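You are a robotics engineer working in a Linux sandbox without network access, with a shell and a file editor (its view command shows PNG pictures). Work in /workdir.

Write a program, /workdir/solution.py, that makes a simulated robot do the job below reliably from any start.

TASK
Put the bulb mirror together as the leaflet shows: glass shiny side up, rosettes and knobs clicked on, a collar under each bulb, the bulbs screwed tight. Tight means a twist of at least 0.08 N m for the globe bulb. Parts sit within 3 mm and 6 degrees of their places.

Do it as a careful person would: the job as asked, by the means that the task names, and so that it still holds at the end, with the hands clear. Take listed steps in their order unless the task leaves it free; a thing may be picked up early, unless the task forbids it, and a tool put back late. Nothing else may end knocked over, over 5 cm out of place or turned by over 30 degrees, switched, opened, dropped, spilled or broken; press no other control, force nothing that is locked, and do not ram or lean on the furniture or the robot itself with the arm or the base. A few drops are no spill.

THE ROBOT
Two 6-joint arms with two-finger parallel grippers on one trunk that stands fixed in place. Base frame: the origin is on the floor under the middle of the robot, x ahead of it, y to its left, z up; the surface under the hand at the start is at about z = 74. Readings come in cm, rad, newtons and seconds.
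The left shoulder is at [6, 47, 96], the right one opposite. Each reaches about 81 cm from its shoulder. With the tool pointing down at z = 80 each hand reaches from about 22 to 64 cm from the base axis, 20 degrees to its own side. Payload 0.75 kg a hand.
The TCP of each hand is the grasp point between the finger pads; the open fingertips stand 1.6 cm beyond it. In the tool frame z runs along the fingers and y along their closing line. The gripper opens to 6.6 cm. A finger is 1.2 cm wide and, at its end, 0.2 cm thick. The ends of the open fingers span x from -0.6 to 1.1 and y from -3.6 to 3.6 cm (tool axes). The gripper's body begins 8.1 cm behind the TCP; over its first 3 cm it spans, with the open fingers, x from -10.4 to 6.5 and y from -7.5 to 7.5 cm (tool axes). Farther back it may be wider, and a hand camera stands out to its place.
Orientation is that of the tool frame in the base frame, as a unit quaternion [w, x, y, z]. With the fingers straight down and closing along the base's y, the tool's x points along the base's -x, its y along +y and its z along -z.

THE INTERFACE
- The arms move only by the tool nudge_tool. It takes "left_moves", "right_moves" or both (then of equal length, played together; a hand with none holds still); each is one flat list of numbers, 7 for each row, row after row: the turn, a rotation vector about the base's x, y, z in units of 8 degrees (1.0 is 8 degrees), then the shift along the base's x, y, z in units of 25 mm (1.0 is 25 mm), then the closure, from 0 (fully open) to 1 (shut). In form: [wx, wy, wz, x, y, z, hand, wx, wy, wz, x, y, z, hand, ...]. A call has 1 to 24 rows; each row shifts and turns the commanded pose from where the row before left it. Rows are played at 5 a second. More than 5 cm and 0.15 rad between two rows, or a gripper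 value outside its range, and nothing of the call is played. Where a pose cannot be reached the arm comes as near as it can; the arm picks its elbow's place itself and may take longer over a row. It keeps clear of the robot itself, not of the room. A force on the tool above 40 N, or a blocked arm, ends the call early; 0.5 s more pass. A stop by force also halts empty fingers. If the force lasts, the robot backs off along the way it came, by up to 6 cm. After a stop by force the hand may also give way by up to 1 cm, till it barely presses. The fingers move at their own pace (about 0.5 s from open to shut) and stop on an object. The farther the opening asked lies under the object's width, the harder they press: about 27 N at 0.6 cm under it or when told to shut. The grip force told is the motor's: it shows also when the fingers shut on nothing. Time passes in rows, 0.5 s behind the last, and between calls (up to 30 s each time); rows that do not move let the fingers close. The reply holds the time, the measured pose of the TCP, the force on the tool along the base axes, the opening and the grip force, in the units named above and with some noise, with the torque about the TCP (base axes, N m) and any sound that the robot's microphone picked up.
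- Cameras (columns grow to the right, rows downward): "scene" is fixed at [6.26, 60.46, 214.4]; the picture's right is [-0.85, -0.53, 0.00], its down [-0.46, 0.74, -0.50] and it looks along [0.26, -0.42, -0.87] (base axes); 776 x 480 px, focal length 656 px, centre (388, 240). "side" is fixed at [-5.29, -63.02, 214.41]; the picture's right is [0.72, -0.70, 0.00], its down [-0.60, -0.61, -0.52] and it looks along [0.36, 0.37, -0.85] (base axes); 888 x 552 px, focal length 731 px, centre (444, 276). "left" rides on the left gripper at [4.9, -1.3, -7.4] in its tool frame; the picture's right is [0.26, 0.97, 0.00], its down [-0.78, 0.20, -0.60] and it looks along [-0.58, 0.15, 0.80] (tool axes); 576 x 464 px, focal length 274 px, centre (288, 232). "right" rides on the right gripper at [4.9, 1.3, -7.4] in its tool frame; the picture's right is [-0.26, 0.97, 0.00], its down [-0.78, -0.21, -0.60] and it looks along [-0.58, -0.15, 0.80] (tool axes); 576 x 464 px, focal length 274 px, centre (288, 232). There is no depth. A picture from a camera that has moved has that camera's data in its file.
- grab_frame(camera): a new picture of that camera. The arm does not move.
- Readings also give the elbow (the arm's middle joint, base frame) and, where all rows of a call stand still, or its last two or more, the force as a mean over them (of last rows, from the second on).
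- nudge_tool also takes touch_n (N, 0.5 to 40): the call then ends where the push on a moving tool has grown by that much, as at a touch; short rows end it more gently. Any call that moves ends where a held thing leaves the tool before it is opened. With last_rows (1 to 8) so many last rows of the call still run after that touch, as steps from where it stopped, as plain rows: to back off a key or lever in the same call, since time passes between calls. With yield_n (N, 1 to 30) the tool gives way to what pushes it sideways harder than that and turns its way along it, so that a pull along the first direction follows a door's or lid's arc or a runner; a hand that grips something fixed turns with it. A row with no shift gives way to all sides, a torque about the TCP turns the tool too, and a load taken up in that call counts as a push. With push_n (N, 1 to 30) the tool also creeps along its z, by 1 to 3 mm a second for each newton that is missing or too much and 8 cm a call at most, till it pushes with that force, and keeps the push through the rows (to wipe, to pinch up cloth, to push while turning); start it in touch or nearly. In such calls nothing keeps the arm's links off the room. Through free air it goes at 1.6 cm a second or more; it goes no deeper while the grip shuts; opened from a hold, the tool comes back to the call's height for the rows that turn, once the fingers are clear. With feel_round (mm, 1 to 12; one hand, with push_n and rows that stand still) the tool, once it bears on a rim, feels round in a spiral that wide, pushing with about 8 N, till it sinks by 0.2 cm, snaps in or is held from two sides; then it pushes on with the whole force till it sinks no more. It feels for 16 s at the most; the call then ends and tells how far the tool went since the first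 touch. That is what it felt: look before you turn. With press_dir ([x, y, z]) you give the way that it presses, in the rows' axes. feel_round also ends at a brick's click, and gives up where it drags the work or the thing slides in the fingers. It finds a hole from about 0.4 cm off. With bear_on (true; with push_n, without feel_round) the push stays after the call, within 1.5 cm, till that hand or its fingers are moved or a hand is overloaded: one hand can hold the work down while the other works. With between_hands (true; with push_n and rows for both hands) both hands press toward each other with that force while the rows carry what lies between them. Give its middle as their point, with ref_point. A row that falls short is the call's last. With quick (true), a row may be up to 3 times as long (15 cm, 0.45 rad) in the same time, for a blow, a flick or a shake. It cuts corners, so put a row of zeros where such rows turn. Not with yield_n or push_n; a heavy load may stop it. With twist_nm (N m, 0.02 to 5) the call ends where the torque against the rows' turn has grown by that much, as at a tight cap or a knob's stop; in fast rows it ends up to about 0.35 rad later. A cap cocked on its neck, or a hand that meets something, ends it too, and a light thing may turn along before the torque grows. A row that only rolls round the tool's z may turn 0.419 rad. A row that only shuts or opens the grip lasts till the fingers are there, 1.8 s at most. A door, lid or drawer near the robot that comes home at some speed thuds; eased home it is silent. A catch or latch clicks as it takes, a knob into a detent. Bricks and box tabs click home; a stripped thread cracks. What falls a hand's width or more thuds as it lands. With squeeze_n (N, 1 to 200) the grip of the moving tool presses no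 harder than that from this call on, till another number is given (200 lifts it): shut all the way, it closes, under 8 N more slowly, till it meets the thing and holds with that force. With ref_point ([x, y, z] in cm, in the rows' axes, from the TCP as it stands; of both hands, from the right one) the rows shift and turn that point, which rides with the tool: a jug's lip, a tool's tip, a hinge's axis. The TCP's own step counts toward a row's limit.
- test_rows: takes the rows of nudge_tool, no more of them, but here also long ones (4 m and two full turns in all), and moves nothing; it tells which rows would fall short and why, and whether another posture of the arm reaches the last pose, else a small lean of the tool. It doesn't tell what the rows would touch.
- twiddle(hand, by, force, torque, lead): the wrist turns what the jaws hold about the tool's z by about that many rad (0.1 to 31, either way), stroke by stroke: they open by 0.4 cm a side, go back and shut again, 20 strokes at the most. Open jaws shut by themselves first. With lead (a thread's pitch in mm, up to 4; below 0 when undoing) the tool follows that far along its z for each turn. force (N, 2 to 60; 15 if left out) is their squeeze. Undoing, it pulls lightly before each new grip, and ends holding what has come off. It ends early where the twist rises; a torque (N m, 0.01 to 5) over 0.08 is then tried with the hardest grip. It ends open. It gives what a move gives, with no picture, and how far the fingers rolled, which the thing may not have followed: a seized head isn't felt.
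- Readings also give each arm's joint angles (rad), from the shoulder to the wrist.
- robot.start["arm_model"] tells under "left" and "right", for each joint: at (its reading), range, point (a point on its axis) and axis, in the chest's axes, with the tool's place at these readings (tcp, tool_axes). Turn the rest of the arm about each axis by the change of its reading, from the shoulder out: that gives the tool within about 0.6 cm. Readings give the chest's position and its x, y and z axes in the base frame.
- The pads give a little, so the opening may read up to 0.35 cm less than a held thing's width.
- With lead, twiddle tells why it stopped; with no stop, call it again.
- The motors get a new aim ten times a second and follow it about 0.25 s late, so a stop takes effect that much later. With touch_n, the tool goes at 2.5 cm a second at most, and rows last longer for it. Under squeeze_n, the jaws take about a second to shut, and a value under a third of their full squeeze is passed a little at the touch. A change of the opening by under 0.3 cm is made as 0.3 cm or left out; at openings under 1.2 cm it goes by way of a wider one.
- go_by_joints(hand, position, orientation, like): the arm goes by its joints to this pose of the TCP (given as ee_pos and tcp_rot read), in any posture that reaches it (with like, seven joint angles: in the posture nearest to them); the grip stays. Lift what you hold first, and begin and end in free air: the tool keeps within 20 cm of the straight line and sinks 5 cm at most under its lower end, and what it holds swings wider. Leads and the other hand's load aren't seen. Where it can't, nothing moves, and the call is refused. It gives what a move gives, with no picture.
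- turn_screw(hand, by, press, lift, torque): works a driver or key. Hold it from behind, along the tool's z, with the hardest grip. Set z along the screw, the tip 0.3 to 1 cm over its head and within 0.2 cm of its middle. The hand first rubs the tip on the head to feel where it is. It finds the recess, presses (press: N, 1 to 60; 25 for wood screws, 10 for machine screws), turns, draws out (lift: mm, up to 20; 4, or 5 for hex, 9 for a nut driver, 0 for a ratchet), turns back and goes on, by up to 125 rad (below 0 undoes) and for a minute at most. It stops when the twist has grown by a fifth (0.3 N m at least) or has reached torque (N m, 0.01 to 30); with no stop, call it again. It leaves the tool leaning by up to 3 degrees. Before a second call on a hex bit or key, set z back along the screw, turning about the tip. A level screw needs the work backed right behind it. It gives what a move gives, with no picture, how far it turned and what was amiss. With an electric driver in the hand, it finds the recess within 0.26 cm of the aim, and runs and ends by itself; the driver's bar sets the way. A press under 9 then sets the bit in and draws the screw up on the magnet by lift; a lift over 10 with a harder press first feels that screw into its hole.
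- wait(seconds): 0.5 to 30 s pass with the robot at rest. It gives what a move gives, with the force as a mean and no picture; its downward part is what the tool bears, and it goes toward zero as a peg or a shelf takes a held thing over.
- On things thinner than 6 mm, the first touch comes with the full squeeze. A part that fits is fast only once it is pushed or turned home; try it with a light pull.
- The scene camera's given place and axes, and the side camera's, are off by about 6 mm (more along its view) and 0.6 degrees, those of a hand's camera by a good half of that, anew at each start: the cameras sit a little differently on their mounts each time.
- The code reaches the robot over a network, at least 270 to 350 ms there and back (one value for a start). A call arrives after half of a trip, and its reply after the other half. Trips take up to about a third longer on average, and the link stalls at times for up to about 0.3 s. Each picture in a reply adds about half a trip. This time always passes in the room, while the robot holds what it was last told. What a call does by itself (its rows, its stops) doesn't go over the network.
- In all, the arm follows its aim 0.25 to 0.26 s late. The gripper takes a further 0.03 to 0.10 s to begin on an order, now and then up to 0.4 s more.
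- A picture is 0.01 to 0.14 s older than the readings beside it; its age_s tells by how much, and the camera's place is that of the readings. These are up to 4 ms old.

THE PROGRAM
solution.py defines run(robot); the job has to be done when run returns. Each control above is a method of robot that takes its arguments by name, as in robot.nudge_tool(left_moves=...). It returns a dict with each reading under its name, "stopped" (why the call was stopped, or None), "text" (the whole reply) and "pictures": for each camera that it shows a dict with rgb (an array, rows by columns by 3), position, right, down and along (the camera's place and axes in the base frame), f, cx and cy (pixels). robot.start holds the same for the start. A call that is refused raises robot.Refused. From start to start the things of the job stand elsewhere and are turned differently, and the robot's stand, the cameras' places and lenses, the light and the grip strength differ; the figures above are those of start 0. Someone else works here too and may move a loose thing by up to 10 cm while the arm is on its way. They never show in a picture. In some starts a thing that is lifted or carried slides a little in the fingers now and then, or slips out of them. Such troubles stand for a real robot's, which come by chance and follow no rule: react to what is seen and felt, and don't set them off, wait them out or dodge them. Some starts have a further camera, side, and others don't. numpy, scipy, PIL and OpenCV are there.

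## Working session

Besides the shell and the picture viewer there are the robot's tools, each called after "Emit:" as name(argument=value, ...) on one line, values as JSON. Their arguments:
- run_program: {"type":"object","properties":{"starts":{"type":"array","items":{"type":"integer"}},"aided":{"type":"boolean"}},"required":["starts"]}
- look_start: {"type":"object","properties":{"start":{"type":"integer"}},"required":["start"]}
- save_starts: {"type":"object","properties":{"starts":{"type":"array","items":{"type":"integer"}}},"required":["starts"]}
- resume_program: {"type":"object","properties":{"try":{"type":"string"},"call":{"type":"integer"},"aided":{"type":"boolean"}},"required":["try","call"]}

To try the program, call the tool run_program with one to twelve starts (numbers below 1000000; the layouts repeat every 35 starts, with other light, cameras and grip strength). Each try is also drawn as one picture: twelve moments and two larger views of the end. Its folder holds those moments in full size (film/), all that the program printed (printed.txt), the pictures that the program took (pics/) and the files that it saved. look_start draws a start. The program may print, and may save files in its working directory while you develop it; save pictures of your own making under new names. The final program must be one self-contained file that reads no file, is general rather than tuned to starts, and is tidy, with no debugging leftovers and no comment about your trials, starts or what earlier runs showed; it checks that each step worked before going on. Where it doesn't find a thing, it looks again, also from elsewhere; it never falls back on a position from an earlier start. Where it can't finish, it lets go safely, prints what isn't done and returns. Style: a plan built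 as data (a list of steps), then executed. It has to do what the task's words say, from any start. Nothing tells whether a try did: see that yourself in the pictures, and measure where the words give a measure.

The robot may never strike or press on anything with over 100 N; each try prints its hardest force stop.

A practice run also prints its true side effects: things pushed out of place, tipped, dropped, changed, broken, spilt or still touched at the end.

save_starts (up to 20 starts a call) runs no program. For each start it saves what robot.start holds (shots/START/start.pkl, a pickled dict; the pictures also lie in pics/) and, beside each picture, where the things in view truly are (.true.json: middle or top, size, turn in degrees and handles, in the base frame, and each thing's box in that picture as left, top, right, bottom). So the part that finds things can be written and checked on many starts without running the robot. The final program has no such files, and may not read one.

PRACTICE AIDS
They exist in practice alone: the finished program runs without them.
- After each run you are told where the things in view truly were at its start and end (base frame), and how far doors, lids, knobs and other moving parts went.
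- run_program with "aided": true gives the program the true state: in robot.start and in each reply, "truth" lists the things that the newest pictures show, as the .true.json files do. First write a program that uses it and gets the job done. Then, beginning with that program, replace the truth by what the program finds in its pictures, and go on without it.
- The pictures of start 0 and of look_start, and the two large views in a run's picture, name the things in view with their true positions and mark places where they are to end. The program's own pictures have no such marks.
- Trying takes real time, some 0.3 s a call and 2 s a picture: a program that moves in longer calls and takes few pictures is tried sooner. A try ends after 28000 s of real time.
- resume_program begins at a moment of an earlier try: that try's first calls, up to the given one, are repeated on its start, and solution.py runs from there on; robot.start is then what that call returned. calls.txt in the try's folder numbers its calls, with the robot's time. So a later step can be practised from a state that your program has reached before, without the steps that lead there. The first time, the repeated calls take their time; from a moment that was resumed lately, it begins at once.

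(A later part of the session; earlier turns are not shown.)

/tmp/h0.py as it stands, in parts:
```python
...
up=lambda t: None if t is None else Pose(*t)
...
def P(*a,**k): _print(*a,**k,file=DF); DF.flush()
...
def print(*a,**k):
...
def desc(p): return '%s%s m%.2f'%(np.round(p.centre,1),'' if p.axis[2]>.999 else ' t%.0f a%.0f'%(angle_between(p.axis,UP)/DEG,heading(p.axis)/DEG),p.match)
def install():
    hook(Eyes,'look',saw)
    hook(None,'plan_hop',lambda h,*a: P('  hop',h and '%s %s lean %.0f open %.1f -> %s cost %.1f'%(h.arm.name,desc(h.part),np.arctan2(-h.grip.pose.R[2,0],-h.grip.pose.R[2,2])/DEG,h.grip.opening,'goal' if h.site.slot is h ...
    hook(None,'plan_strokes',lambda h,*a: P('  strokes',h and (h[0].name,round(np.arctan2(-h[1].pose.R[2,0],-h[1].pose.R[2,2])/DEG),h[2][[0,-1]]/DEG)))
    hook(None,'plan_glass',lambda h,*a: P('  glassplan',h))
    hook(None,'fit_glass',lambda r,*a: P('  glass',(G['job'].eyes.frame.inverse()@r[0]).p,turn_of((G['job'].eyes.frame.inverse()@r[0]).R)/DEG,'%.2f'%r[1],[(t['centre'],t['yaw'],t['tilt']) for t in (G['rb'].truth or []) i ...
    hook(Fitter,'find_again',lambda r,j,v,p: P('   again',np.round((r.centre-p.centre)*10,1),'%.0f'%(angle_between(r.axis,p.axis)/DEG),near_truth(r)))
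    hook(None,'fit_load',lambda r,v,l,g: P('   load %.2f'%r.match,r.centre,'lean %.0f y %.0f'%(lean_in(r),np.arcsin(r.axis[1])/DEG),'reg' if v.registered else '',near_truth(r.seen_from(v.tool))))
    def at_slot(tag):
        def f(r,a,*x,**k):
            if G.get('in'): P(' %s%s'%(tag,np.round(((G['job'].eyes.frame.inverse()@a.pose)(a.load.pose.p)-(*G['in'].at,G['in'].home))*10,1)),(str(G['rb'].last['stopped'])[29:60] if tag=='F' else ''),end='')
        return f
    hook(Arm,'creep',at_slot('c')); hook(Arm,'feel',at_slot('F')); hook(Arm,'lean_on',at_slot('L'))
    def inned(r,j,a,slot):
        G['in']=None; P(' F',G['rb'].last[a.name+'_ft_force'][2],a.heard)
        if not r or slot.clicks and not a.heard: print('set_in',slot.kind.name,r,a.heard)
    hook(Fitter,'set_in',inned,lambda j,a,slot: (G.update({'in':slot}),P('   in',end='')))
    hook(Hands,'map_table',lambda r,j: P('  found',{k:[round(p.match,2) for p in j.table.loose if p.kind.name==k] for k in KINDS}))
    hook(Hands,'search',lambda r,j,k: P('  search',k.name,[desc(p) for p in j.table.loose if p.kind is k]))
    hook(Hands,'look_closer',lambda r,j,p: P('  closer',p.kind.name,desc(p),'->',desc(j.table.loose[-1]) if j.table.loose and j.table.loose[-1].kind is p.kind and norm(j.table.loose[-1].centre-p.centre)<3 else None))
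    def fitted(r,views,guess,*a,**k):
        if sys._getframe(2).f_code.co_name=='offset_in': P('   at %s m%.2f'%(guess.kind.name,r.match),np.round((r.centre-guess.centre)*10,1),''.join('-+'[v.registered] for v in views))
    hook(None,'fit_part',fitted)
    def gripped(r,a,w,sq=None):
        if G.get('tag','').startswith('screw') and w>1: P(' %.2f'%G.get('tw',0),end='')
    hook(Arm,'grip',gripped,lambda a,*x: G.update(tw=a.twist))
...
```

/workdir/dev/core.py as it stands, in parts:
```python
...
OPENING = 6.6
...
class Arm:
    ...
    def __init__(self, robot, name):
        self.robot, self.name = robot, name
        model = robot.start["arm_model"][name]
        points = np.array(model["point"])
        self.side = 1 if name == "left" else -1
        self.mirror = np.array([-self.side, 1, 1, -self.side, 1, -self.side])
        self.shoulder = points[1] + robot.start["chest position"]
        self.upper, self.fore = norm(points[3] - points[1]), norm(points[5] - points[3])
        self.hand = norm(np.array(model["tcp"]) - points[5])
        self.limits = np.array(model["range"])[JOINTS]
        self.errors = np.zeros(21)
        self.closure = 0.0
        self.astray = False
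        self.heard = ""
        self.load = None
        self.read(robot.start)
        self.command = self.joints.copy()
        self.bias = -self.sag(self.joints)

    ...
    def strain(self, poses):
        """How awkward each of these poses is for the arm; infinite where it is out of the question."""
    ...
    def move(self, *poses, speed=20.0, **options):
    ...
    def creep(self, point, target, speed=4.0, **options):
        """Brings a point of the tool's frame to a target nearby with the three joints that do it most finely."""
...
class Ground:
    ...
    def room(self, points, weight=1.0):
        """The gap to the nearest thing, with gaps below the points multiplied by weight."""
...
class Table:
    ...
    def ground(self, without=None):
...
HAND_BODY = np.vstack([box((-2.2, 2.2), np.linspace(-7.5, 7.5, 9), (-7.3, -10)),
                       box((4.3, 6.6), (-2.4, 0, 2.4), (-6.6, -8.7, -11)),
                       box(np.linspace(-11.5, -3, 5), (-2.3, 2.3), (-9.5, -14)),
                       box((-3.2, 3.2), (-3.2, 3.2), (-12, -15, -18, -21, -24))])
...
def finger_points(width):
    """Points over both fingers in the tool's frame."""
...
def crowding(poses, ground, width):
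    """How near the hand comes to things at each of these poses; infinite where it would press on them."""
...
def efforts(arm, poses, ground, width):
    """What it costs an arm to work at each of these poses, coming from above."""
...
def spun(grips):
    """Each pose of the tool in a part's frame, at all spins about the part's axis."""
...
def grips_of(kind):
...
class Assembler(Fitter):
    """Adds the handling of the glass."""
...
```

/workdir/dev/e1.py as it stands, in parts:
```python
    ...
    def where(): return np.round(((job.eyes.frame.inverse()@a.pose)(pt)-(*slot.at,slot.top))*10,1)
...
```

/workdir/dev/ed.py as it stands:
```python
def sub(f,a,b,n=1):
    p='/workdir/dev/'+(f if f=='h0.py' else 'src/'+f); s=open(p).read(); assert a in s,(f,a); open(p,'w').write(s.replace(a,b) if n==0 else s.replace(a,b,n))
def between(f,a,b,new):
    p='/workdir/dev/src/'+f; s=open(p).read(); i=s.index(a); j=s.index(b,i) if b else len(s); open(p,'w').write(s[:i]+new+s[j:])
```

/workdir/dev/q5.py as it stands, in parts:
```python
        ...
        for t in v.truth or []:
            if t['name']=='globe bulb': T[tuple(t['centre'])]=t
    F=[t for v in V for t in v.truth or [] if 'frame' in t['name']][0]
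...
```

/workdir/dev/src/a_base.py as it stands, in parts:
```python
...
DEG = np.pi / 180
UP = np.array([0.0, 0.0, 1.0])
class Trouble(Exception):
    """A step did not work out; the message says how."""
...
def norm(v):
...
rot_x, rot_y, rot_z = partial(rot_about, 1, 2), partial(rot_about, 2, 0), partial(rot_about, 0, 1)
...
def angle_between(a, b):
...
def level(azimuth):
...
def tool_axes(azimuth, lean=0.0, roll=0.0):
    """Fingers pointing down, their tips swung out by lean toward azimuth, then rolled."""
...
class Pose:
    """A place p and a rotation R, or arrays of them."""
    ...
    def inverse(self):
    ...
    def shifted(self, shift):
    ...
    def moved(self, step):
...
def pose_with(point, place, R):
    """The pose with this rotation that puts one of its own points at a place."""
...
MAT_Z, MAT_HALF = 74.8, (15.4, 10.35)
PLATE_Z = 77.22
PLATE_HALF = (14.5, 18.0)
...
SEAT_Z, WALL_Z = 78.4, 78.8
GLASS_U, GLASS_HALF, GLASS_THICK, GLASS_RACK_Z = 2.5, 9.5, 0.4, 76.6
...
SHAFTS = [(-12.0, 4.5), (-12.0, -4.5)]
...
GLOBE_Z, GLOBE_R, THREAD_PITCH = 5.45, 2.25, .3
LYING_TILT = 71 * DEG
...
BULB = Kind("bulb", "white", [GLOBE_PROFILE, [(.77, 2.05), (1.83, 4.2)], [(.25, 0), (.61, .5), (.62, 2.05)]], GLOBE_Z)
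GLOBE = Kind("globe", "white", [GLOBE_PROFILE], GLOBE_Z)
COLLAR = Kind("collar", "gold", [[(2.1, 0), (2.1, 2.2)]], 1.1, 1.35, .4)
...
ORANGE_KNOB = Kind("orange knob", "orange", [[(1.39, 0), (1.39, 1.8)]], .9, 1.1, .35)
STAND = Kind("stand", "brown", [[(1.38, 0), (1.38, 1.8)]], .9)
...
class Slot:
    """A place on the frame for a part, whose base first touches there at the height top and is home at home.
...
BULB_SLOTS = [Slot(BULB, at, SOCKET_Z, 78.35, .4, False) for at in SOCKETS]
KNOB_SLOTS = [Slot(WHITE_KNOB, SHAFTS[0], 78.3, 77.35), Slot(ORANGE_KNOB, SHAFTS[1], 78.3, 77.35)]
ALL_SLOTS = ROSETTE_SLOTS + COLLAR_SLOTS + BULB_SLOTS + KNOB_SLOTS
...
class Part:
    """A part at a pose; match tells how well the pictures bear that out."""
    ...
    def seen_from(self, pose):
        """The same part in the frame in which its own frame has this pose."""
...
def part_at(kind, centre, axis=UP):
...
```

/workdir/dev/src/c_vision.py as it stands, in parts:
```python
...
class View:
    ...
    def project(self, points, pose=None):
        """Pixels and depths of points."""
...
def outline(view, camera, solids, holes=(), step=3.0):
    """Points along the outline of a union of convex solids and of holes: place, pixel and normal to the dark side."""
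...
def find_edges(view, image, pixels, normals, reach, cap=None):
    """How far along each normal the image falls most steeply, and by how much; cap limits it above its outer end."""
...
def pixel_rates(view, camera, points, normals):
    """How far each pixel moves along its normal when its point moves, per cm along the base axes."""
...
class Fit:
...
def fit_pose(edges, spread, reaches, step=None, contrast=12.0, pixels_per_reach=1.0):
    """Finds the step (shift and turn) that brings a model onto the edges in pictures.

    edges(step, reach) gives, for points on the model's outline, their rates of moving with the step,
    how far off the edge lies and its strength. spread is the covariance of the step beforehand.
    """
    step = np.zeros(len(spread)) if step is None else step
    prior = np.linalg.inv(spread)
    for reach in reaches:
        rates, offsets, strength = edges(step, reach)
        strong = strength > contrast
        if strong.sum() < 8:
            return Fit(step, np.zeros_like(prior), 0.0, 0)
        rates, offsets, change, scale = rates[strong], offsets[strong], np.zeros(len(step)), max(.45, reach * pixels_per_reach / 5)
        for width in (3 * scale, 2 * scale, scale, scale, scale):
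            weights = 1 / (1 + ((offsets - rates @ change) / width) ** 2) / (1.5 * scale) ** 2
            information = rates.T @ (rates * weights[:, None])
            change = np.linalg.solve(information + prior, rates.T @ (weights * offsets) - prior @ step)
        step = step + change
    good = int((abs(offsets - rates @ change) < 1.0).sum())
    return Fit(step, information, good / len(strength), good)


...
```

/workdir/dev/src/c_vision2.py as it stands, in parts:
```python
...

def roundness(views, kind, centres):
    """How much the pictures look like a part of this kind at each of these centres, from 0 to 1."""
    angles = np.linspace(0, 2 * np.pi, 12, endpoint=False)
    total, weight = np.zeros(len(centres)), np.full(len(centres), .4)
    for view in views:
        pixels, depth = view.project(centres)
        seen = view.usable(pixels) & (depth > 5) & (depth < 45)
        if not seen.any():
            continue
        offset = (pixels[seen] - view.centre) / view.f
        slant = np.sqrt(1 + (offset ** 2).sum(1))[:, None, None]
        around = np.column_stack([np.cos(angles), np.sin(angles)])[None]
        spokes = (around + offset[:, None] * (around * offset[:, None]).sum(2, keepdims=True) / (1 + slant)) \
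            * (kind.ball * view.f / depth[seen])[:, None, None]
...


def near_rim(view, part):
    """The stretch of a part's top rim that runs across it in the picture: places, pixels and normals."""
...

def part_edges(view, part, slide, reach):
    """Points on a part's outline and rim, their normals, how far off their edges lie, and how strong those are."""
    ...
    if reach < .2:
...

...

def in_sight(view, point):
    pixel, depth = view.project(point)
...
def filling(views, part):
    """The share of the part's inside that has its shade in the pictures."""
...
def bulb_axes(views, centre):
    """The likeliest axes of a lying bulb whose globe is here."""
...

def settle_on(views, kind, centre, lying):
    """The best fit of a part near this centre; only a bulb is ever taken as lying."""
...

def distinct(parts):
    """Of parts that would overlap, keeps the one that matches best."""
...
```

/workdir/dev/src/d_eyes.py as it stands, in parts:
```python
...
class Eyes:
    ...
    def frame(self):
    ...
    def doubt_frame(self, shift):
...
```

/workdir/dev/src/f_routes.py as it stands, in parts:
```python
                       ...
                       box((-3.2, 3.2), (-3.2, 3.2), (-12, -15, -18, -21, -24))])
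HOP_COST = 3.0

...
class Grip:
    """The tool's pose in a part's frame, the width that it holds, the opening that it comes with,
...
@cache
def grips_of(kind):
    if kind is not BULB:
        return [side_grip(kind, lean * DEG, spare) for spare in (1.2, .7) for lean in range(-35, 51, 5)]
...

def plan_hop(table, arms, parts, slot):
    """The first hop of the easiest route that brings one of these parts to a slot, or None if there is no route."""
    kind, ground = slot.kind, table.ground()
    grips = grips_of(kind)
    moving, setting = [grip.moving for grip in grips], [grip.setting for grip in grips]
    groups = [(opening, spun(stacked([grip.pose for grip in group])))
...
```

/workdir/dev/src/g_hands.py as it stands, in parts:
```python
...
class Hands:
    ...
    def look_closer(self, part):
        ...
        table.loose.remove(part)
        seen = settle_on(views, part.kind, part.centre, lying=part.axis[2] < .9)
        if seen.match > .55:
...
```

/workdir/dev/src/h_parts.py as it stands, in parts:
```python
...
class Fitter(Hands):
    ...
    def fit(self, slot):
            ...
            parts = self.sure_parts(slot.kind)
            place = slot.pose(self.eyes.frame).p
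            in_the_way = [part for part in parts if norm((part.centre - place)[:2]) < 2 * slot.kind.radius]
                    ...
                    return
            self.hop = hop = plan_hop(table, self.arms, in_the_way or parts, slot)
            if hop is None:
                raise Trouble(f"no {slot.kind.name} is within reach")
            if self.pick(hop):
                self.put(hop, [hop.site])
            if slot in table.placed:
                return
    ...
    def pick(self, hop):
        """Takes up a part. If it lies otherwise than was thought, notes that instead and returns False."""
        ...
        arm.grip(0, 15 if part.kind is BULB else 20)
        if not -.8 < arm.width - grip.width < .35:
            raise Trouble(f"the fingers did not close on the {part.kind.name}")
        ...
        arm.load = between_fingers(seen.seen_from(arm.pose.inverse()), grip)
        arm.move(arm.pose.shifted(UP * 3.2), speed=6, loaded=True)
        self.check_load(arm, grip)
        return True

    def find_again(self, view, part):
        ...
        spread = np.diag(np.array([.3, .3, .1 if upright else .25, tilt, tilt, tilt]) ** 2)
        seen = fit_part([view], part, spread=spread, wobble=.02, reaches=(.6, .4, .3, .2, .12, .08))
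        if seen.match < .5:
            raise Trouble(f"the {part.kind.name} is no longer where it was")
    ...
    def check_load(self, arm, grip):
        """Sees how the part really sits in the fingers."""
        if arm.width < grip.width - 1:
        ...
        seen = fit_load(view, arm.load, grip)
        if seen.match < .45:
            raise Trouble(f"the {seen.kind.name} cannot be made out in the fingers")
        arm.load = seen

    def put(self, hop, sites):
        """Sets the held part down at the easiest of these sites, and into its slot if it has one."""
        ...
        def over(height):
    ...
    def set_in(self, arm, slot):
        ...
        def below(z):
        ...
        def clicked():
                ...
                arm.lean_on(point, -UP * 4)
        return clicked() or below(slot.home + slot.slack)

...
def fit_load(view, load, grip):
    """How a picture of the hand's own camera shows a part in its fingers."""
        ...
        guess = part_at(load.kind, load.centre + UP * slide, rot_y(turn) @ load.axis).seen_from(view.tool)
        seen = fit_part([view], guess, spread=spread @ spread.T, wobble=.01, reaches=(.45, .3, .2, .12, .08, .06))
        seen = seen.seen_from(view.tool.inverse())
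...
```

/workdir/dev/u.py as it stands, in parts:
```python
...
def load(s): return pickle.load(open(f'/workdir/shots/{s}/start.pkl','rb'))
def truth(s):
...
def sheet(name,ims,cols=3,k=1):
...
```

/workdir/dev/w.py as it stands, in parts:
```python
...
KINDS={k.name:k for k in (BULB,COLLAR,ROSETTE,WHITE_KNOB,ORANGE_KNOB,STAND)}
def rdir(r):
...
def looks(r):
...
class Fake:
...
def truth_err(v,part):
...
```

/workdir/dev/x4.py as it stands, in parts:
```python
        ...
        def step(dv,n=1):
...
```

```bash
cd /workdir/dev; cat > /tmp/e.py <<'E'
from ed import *
between('c_vision2.py','def part_edges(','def in_sight(','''def part_edges(view, part, slide, reach, by_shade):
    """Points on a part's outline and rim, their normals, how far off their edges lie, and how strong those are.

    With by_shade only edges at which the part's shade ends count; without, any change of colour does at close reach.
    """
    span = max(1.5, reach * view.f / view.project(part.centre)[1])
    points, pixels, normals = outline(view, view.pose, part.solids)
    if not len(points):
        return points, normals, *np.zeros((3, 0))
    pixels = pixels + normals * slide[2] + slide[:2]
    image = view.shades["white"] if part.kind.shade == "white" else view.rich
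    offsets, strength = find_edges(view, image, pixels, normals, span, cap=90)
    if reach < .2:
        offsets += find_edges(view, view.colour, pixels + normals * offsets[:, None], normals, 1)[0]
    if reach < .4 and not by_shade:
        offsets, strength = np.where(strength > PART_CONTRAST, (offsets, strength),
                                     find_edges(view, view.colour, pixels, normals, span))
    found = [(points, normals, np.ones(len(points)), offsets, strength)]
    if reach < .4 and len(part.kind.rim):
        points, pixels, normals = near_rim(view, part)
        if len(points):
            found.append((points, normals, np.zeros(len(points)),
                          *find_edges(view, view.colour, pixels + slide[:2], normals, span)))
    return [np.concatenate(column) for column in zip(*found)]


def fit_part(views, guess, shift=.6, tilt=.3, reaches=(.55, .3, .2, .12, .08), spread=None, wobble=.1, by_shade=True):
    """Fits a part to the pictures, each of which may be off by about wobble. Reaches are in cm."""
    views = [view for view in views if in_sight(view, guess.centre)]
    start = Pose(guess.centre, guess.pose.R)
    scales = [view.f / view.project(guess.centre)[1] for view in views]
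    slides = [spread for scale in scales for spread in (wobble * scale, wobble * scale, .4)]
    covariance = np.diag(np.array([shift] * 3 + [tilt] * 3 + slides) ** 2)
    if spread is not None:
        covariance[:6, :6] = spread

    def part_after(step):
        pose = start.moved(step[:6])
        return part_at(guess.kind, pose.p, pose.R[:, 2])

    def edges(step, reach):
        part, found = part_after(step), [(np.zeros((0, len(step))), np.zeros(0), np.zeros(0), np.zeros(0))]
        for i, view in enumerate(views):
            points, normals, outer, offsets, strength = part_edges(view, part, step[6 + 3 * i:9 + 3 * i], reach, by_shade)
            rates, own = pixel_rates(view, view.pose, points, normals), np.zeros((len(points), 3 * len(views)))
            own[:, 3 * i:3 * i + 3] = np.column_stack([normals, outer])
            telling = np.where((points - part.centre) @ part.axis < -.8 * GLOBE_R, 2.5, 1)
            found.append((np.hstack([rates, np.cross(points - part.centre, rates), own]), offsets, strength, telling))
        return [np.concatenate(column) for column in zip(*found)]

    fit = fit_pose(edges, covariance, reaches, contrast=PART_CONTRAST, pixels_per_reach=np.mean(scales or [1]))
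    part = part_after(fit.step)
    part.match = fit.share * min(1, fit.count / 25) * (min(1, filling(views, part) / .6) if by_shade else 1)
    return part


''')
sub('c_vision2.py','def roundness(','PART_CONTRAST = 18\n\n\ndef roundness(')
sub('c_vision.py','''    how far off the edge lies and its strength. spread is the covariance of the step beforehand.
''','''    how far off the edge lies, its strength and perhaps how much it counts in the share of edges that are found.
    spread is the covariance of the step beforehand.
''')
sub('c_vision.py','        rates, offsets, strength = edges(step, reach)\n','        rates, offsets, strength, *counts = edges(step, reach)\n')
sub('c_vision.py','''        rates, offsets, change, scale = rates[strong], offsets[strong], np.zeros(len(step)), max(.45, reach * pixels_per_reach / 5)
''','''        rates, offsets = rates[strong], offsets[strong]
        change, scale = np.zeros(len(step)), max(.45, reach * pixels_per_reach / 5)
''')
sub('c_vision.py','''    good = int((abs(offsets - rates @ change) < 1.0).sum())
    return Fit(step, information, good / len(strength), good)
''','''    good, counts = abs(offsets - rates @ change) < 1.0, counts[0] if counts else np.ones(len(strong))
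    return Fit(step, information, counts[strong][good].sum() / counts.sum(), int(good.sum()))
''')
between('c_vision2.py','def settle_on(','def distinct(','''def resting_heights(frame, points):
    """For these places, the height of what a part would lie on, and that of an upright bulb's globe."""
    local = frame.inverse()(points)[..., :2]
    on_frame, on_glass = np.all(abs(local) < PLATE_HALF, -1), np.all(abs(local - (GLASS_U, 0)) < GLASS_HALF + 1, -1)
    return np.select([on_glass, on_frame], [WALL_Z, PLATE_Z], MAT_Z - .15), np.where(on_frame, BULB_SLOTS[0].home, MAT_Z) + GLOBE_Z


def settle_on(views, kind, centre, frame):
    """The best fit of a part near this centre."""
    if kind is not BULB:
        return fit_part(views, part_at(kind, centre), tilt=.02 if kind is STAND else .25)
    globe = fit_part(views, part_at(GLOBE, centre), shift=1.0, tilt=.01, reaches=(.6, .3))
    upright = globe.centre[2] > resting_heights(frame, globe.centre)[1] - 1.4
    return max((fit_part(views, part_at(kind, globe.centre, axis), shift=.3, tilt=.02 if upright else .2)
                for axis in ([UP] if upright else bulb_axes(views, globe.centre))), key=lambda part: part.match)


def find_parts(views, kind, frame, low, high, most=8):
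    """The parts of a kind that the pictures show between two corners on the table, best match first."""
    cell = .4
    grid = np.stack(np.meshgrid(np.arange(low[0], high[0], cell), np.arange(low[1], high[1], cell), indexing="ij"), -1) @ np.eye(2, 3)
    floor, upright = resting_heights(frame, grid)
    peaks = []
    for heights in (floor + GLOBE_R, upright) if kind is BULB else (floor + kind.middle[2],):
        centres = grid + UP * heights[..., None]
        votes = np.vstack([roundness(views, kind, rows.reshape(-1, 3)).reshape(rows.shape[:2])
                           for rows in np.array_split(centres, len(centres) // 60 + 1)]).astype(np.float32)
        tops = (votes >= cv2.dilate(votes, np.ones((7, 7)))) & (votes > .22)
        peaks += zip(votes[tops], centres[tops])
    parts = []
    for _, centre in sorted(peaks, key=lambda peak: -peak[0])[:2 * most + 2]:
        if all(norm(centre - part.centre) > kind.radius for part in parts if part.match > .6):
            parts.append(settle_on(views, kind, centre, frame))
    return distinct([part for part in parts if part.match > .3])


''')
sub('g_hands.py','lying=part.axis[2] < .9)','self.eyes.frame)')
sub('h_parts.py','reaches=(.45, .3, .2, .12, .08, .06))','reaches=(.45, .3, .2, .12, .08, .06),\n                        by_shade=False)')
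sub('a_base.py','78.3, 77.35), Slot(ORANGE_KNOB, SHAFTS[1], 78.3, 77.35)','78.3, PLATE_Z), Slot(ORANGE_KNOB, SHAFTS[1], 78.3, PLATE_Z)')
E
PYTHONPATH=. python3 /tmp/e.py; python3 build.py; cat > q6.py <<'E'
from w import *
import sys
for r in sys.argv[1:]:
  out=[]
  for v in looks(r):
    if v.load:
        v.hidden[:]=False; g=grips_of(v.load.kind)[0]; s=fit_load(v,v.load,g)
        e=''
        if v.load.kind in (BULB,COLLAR) and v.truth:
            F=[t for t in v.truth if 'frame' in t['name']]
            try: e=truth_err(v,s.seen_from(v.tool))-(np.r_[v.frame.p[:2]-F[0]['centre'][:2],0]*10 if F else 0); e='' if norm(e)<4 or not v.registered else str(np.round(e).astype(int))
            except Exception: pass
        out.append('%d%s:%.0f%s'%(v.n,v.load.kind.name[0],s.match*100,e))
  print(r,' '.join(out))
E
python3 q6.py 26_35 26_36 26_38 26_39 23_35
```

```text
26_35 73b:68 75b:61 77b:74 92b:64 94b:60 96b:56 112b:78 114b:62 116b:71 129b:59 131b:63 147b:78 149b:56 151b:69 163b:73 165b:67 181b:72 183b:61 185b:61 200b:70 202b:71 220b:75 222b:61 224b:68 237b:62 239b:67 257b:73 259b:67 261b:57 276w:75 278w:74 280w:71 298o:73 301o:74 303o:68
26_36 77b:54 79b:64 81b:62 95b:74 97b:68 99b:68 114b:73 116b:72 132b:75 134b:62 136b:68 149b:65 151b:60 155b:66 181b:64 183b:59 185b:51 189b:66
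26_38 75b:78 77b:81 79b:77 95b:76 97b:62 99b:59 113b:77 116b:63 118b:54 133b:59[6 9 9] 136b:90[-2 -7 -6] 138b:94[-3 -8 -2] 190b:77 193b:69 195b:70 209b:80 211b:77 213b:69 227b:76 229b:52 233b:54 278b:82[1 4 1] 280b:70 282b:71 295b:67 297b:63 301b:71 327b:44 331b:35
26_39 72b:63 74b:68 76b:71 92b:53 94b:52[-3  4 -1] 97b:58 99b:56 121b:56 123b:52[-2  3 -1] 125b:58 128b:49 130b:63
23_35 147r:83 149r:86 151r:75 166r:92 168r:87 181r:93 183r:90 185r:94 202r:91 204r:96 206r:92 220r:87 222r:76 224r:74 241c:85 243c:75 258c:86 260c:81 262c:81 277c:91 279c:79 281c:78 295c:91 297c:80 311c:74 313c:80 315c:82 331c:85 333c:75 335c:88 350c:80 352c:86 354c:92 372c:66 374c:83 376c:76
```

```bash
cd /workdir/dev; cat >> w.py <<'E'
def job_at(r,step):
    n,S=pickle.load(open(rdir(r)+'/cp%d.pkl'%step,'rb')); job=Assembler(Fake(r)); T=job.table; up=lambda t: None if t is None else Pose(*t)
    job.eyes.state=S['state']; job.eyes.spread=S['spread']; T.floor=S['floor']; T.loose=[Part(KINDS[n],up(p),m) for n,p,m in S['loose']]
    T.placed={ALL_SLOTS[i]:z for i,z in S['placed'].items()}; T.loose_glass=up(S['glass']); T.rack=up(S['rack']); T.glass_seated=S.get('seated',bool(S['placed']))
    for a,(c,b,cl,ast,q,w,l) in zip(job.arms,S['arms']):
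        a.command,a.bias,a.closure,a.astray,a.joints,a.width=c,b,cl,ast,q,w; a.errors=job.eyes.state[job.eyes.slots[a.name]]
    return job
def lean_of(g): return np.arctan2(-g.pose.R[2,0],-g.pose.R[2,2])/DEG
def heightmap(job,name='a',ground=None):
    h=(ground or job.table.ground()).heights; im=cv2.applyColorMap((np.clip((h-74)/10,0,1)**.5*255).astype(np.uint8),cv2.COLORMAP_TURBO)[::-1,::-1,::-1]
    return np.ascontiguousarray(im)
E
cat > q7.py <<'E'
from w import *
job=job_at('26_38',24); T=job.table; arm=job.right
for part in [p for p in T.loose if p.kind is BULB]:
    print(part.centre,part.axis); g=T.ground(without=part); res=[]
    for grip in grips_of(BULB):
        poses=part.pose@spun(grip.pose); c=efforts(arm,poses,g,grip.opening); i=c.argmin()
        if np.isfinite(c[i]): res.append((round(c[i]+grip.moving,1),round(lean_of(grip)),grip.opening,round(float(arm.strain(poses[i])),1),round(float(crowding(poses[i],g,grip.opening)),1),round(angle_between(-poses[i].R[:,2],UP)/DEG)))
    print([tuple(map(float,r)) for r in sorted(res)[:8]])
sheet('a',[heightmap(job)],1,1.5)
E
python3 q7.py
```

```text
[ 67.74 -34.06  76.48] [0.63 0.7  0.33]
[(4.3, -80.0, 5.2, 0.7, 0.5, 15.0), (5.5, 80.0, 5.2, 0.0, 3.3, 27.0), (5.6, 72.0, 5.2, 0.7, 2.0, 30.0), (5.7, 80.0, 5.2, 0.1, 2.7, 35.0), (6.8, -80.0, 5.2, 1.0, 3.4, 13.0), (7.9, -72.0, 5.2, 4.9, 0.1, 14.0), (8.3, -72.0, 5.2, 2.4, 2.4, 30.0), (9.9, 72.0, 5.2, 1.2, 6.6, 30.0)]
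[ 71.18 -12.61  76.32] [-0.89  0.34  0.31]
[]
```

View /workdir/v/a.png

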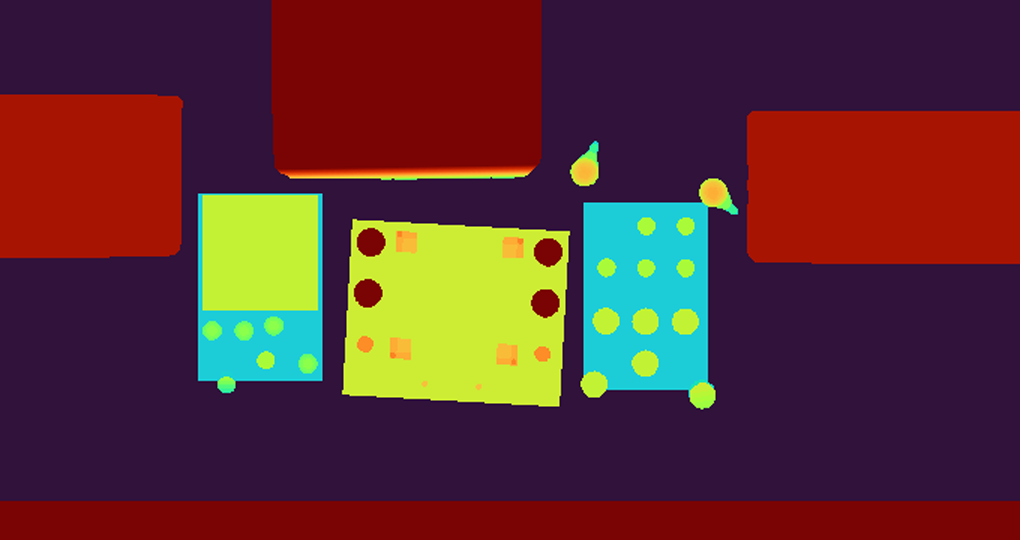

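```bash
cd /workdir/dev; cat > q7.py <<'E'
from w import *
import core
job=job_at('26_38',24); T=job.table; arm=job.right
print(arm.upper,arm.fore,arm.hand,arm.shoulder,arm.limits.T)
T.placed={}
for part in [p for p in T.loose if p.kind is BULB][1:]:
    print(part.centre,part.axis); g=T.ground(without=part); res=[]
    for grip in grips_of(BULB):
        poses=part.pose@spun(grip.pose); c=arm.strain(poses); 
        for i in np.where(np.isfinite(c))[0]:
            f=finger_points(grip.opening); P=poses[i]
            res.append((round(float(efforts(arm,poses[i:i+1],g,grip.opening)[0]),1),round(c[i],1),round(lean_of(grip)),grip.opening,round(g.room(P(f),np.where(f[:, 2:] > .5, 4, 1.5)).min(),1),round(g.room(P(HAND_BODY)).min(),1),round(angle_between(-P.R[:,2],UP)/DEG),round(P.R[2,0],1)))
    print(len(res)); [print(tuple(map(float,r))) for r in sorted(res)[:5]+sorted(res,key=lambda r:-r[5])[:5]]
E
python3 q7.py; python3 - <<'E'
from u import *
import numpy as np
out=[]
for s in range(35):
    st=load(s); m=st['arm_model']['right']; sh=np.array(m['point'][1])+st['chest position']
    for t in truth(s):
        if t['name']=='globe bulb':
            d=np.hypot(*(np.array(t['centre'])-sh)[:2])
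            if d>67.5: out.append((round(d,1),s,t['centre'],t['tilt']))
for o in sorted(set(map(str,out)))[::-1]: print(o.replace('np.float64',''))
E
```

```text
30.58735686521475 29.999694998449566 19.975069461706507 [  5.99 -47.    95.99] [[-3.05 -1.82  0.03 -3.05 -1.83 -3.05]
 [ 3.05  1.22  3.11  3.05  2.2   3.05]]
[ 71.18 -12.61  76.32] [-0.89  0.34  0.31]
48
(inf, 6.3, -48.0, 5.2, -1.2, 0.4, 53.0, -0.4)
(inf, 6.5, 56.0, 5.2, -1.8, -0.1, 55.0, 0.0)
(inf, 6.6, -32.0, 5.2, -0.8, 0.3, 56.0, -0.6)
(inf, 6.6, 32.0, 5.2, -0.7, -1.5, 56.0, 0.6)
(inf, 6.8, 32.0, 5.2, -2.0, -0.7, 58.0, -0.3)
(inf, 6.3, -48.0, 5.2, -1.2, 0.4, 53.0, -0.4)
(inf, 6.6, -32.0, 5.2, -0.8, 0.3, 56.0, -0.6)
(inf, 6.8, 48.0, 5.2, -1.0, 0.2, 53.0, 0.4)
(inf, 7.2, -48.0, 5.2, -1.8, 0.0, 54.0, -0.3)
(inf, 7.1, 40.0, 5.2, -1.9, -0.0, 54.0, -0.3)
((74.4), 3, [72.1, -12.9, 75.7], 71)
((73.8), 8, [71.1, -12.2, 75.7], 71)
((73.4), 22, [74.4, -20.4, 75.7], 71)
((73.1), 29, [77.1, -29.9, 75.7], 71)
((72.8), 11, [77.2, -31.8, 75.7], 71)
((72.4), 11, [73.5, -20.9, 75.7], 71)
((71.8), 18, [69.8, -14.1, 75.7], 71)
((71.2), 25, [75.1, -29.8, 75.7], 71)
((71.0), 26, [75.6, -32.9, 75.7], 71)
((70.9), 8, [62.5, -4.1, 75.7], 71)
((70.5), 19, [76.3, -41.3, 75.7], 71)
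((70.2), 28, [71.5, -21.8, 75.7], 71)
((69.8), 26, [70.9, -21.3, 75.7], 71)
((69.7), 6, [71.2, -22.4, 75.7], 71)
((69.6), 4, [73.3, -29.1, 75.7], 71)
((69.1), 20, [71.5, -25.0, 75.7], 71)
((68.8), 16, [71.5, -25.9, 75.7], 71)
((68.3), 29, [66.8, -15.9, 78.6], 0)
((68.3), 16, [73.9, -39.8, 75.7], 71)
((68.2), 22, [66.8, -16.1, 75.7], 71)
((68.1), 15, [69.8, -23.2, 75.7], 71)
((67.8), 23, [66.0, -15.5, 75.7], 71)
((67.7), 5, [68.3, -20.5, 75.7], 71)
((67.7), 14, [69.4, -23.4, 75.7], 71)
((67.6), 22, [71.9, -31.9, 75.7], 71)
```

```bash
cd /workdir/dev; cat > /tmp/e.py <<'E'
from ed import *
sub('f_routes.py','''@cache
def grips_of(kind):''','''@cache
def skew_grips():
    """Fingertip grips on the globe of a lying bulb whose neck is in the way, good only for moving it."""
    return [Grip(pose_with((.35, -.5 * np.sin(twist), 1.05), BULB.middle, rot_x(twist) @ tool_axes(0, lean * DEG)),
                 2 * GLOBE_R, OPENING, 2.5 + (twist / (40 * DEG)) ** 2, np.inf)
            for twist in np.arange(-75, 76, 10) * DEG for lean in range(-120, 121, 8)]


@cache
def grips_of(kind):''')
sub('f_routes.py','def plan_hop(table, arms, parts, slot):','def plan_hop(table, arms, parts, slot, grips):')
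sub('f_routes.py','    grips = grips_of(kind)\n','')
sub('f_routes.py','HOP_COST = 3.0','HOP_COST, HARD_ROUTE = 3.0, 9.5')
sub('h_parts.py','''            self.hop = hop = plan_hop(table, self.arms, in_the_way or parts, slot)
''','''            hop = plan_hop(table, self.arms, in_the_way or parts, slot, grips_of(slot.kind))
            if slot.kind is BULB and (hop is None or hop.cost > HARD_ROUTE):
                hop = plan_hop(table, self.arms, in_the_way or parts, slot, grips_of(BULB) + skew_grips())
            self.hop = hop
''')
sub('h_parts.py','if not -.8 < arm.width - grip.width < .35:','if not grip.width - .8 < arm.width < (grip.width + grip.opening) / 2:')
sub('h_parts.py','''        arm.move(arm.pose.shifted(UP * 3.2), speed=6, loaded=True)
        self.check_load(arm, grip)
''','''        arm.creep(arm.load.pose.p, arm.pose(arm.load.pose.p) + UP * 3.0, loaded=True)
        self.eyes.doubt_frame(.2 * (seen.pose.p[2] > PLATE_Z - .5))
        self.check_load(arm, grip)
''')
sub('h_parts.py','''        seen = fit_part([view], part, spread=spread, wobble=.02, reaches=(.6, .4, .3, .2, .12, .08))
        if seen.match < .5:''','''        seen = fit_part([view], part, spread=spread, wobble=.02, reaches=(.6, .4, .3, .2, .12, .08), by_shade=part.kind is not BULB)
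        if seen.match < .45:''')
sub('h_parts.py','''        """Sees how the part really sits in the fingers."""''','''        """Sees how the part really sits in the fingers, and tells whether the picture bears that out."""''')
sub('h_parts.py','''        if seen.match < .45:
            raise Trouble(f"the {seen.kind.name} cannot be made out in the fingers")
        arm.load = seen
''','''        if seen.match > .35:
            arm.load = seen
        return seen.match > .35
''')
sub('h_parts.py','''            self.check_load(arm, grip)
            arm.move(over(.9), speed=6)
''','''            seen = self.check_load(arm, grip)
            arm.move(over(.9), speed=6)
''')
sub('h_parts.py','''            self.check_load(arm, grip)
            arm.move(over(.4), speed=3)
''','''            if not (self.check_load(arm, grip) or seen):
                raise Trouble(f"the {kind.name} cannot be made out in the fingers")
            arm.move(over(.4), speed=3)
''')
sub('h_parts.py','return clicked() or below(slot.home + slot.slack)','return clicked() or below(slot.home + slot.slack) and not below(slot.home - .7)')
sub('h_parts.py','''            if self.pick(hop):
                self.put(hop, [hop.site])
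''','''            if self.pick(hop):
                self.put(hop, [hop.site])
''')
sub('h0.py',"""        if sys._getframe(2).f_code.co_name=='offset_in'""","""        if sys._getframe(2).f_code.co_name=='find_again': P('   m%.2f'%r.match,end='')
        if sys._getframe(2).f_code.co_name=='offset_in'""")
sub('h0.py',"lean %.0f open %.1f -> %s cost %.1f'%(h.arm.name,desc(h.part),np.arctan2(-h.grip.pose.R[2,0],-h.grip.pose.R[2,2])/DEG,","lean %.0f tw %.0f open %.1f -> %s cost %.1f'%(h.arm.name,desc(h.part),np.arctan2(-h.grip.pose.R[2,0],-h.grip.pose.R[2,2])/DEG,np.arcsin(h.grip.pose.R[2,1])/DEG,")
E
PYTHONPATH=. python3 /tmp/e.py; python3 build.py;  cat > q7.py <<'E'
from w import *
import time
job=job_at('26_38',24); T=job.table; arm=job.right
g=skew_grips()[3*31+15]; print('base in tool',g.pose.inverse()(np.zeros(3)),'centre',g.pose.inverse()(BULB.middle))
B=[p for p in T.loose if p.kind is BULB]; T.loose=[p for p in T.loose if p.kind is STAND]
for part in B:
  for az in range(0,360,45):
    p=part_at(BULB,part.centre,level(az*DEG)*np.sin(LYING_TILT)+UP*np.cos(LYING_TILT)); T.loose.append(p); out=[]
    for grips in (grips_of(BULB),grips_of(BULB)+skew_grips()):
        t=time.time(); h=plan_hop(T,job.arms,[p],BULB_SLOTS[4],grips)
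        P=h and p.pose@Pose(R=rot_z(h.spin))@h.grip.pose
        out.append(h and 'cost %.1f lean %.0f tw %.0f open %.1f tool %.0f xz %.1f (%.0fs)'%(h.cost,lean_of(h.grip),np.arcsin(h.grip.pose.R[2,1])/DEG,h.grip.opening,angle_between(-P.R[:,2],UP)/DEG,P.R[2,0],time.time()-t))
    print(az,out); T.loose.pop()
E
python3 q7.py
```

```text
base in tool [0.35 4.21 4.9 ] centre [0.35 0.35 1.05]
0 ['cost 9.2 lean -96 tw -10 open 5.7 tool 32 xz 0.5 (4s)', 'cost 9.2 lean -96 tw -10 open 5.7 tool 32 xz 0.5 (10s)']
45 ['cost 10.7 lean 80 tw 20 open 5.2 tool 32 xz -0.3 (3s)', 'cost 10.6 lean 80 tw 25 open 6.6 tool 31 xz -0.4 (8s)']
90 ['cost 8.4 lean 48 tw -20 open 5.7 tool 31 xz 0.4 (3s)', 'cost 8.4 lean 48 tw -20 open 5.7 tool 31 xz 0.4 (7s)']
135 ['cost 4.9 lean 40 tw 0 open 5.7 tool 31 xz 0.5 (4s)', 'cost 4.9 lean 40 tw 0 open 5.7 tool 31 xz 0.5 (9s)']
180 ['cost 7.8 lean 48 tw 20 open 5.7 tool 31 xz 0.4 (3s)', 'cost 7.8 lean 48 tw 20 open 5.7 tool 31 xz 0.4 (9s)']
225 ['cost 10.7 lean 64 tw -10 open 5.2 tool 11 xz 0.1 (4s)', 'cost 10.5 lean 56 tw -25 open 6.6 tool 14 xz 0.1 (9s)']
270 ['cost 7.1 lean 72 tw 0 open 5.7 tool 19 xz -0.0 (3s)', 'cost 7.1 lean 72 tw 0 open 5.7 tool 19 xz -0.0 (9s)']
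315 ['cost 8.9 lean -104 tw -10 open 5.7 tool 33 xz 0.5 (3s)', 'cost 8.9 lean -104 tw -10 open 5.7 tool 33 xz 0.5 (9s)']
0 ['cost 18.7 lean 102 tw 0 open 2.6 tool 37 xz -0.5 (4s)', 'cost 18.0 lean 120 tw -35 open 6.6 tool 51 xz -0.8 (9s)']
45 ['cost 15.6 lean 108 tw 0 open 2.6 tool 37 xz -0.6 (3s)', 'cost 15.6 lean 108 tw 0 open 2.6 tool 37 xz -0.6 (9s)']
90 [None, 'cost 17.6 lean 104 tw 55 open 6.6 tool 49 xz -0.8 (9s)']
135 [None, 'cost 17.9 lean -56 tw 55 open 6.6 tool 51 xz -0.6 (10s)']
180 ['cost 20.7 lean -24 tw 10 open 5.2 tool 53 xz -0.7 (4s)', 'cost 16.2 lean -24 tw 25 open 6.6 tool 49 xz -0.7 (9s)']
225 ['cost 18.6 lean -24 tw -10 open 5.2 tool 51 xz -0.7 (3s)', 'cost 16.0 lean -24 tw -15 open 6.6 tool 49 xz -0.7 (9s)']
270 [None, 'cost 19.4 lean 40 tw -55 open 6.6 tool 52 xz -0.7 (9s)']
315 ['cost 28.0 lean 96 tw -20 open 5.2 tool 52 xz -0.6 (3s)', 'cost 20.3 lean -88 tw -75 open 6.6 tool 50 xz -0.6 (10s)']
```

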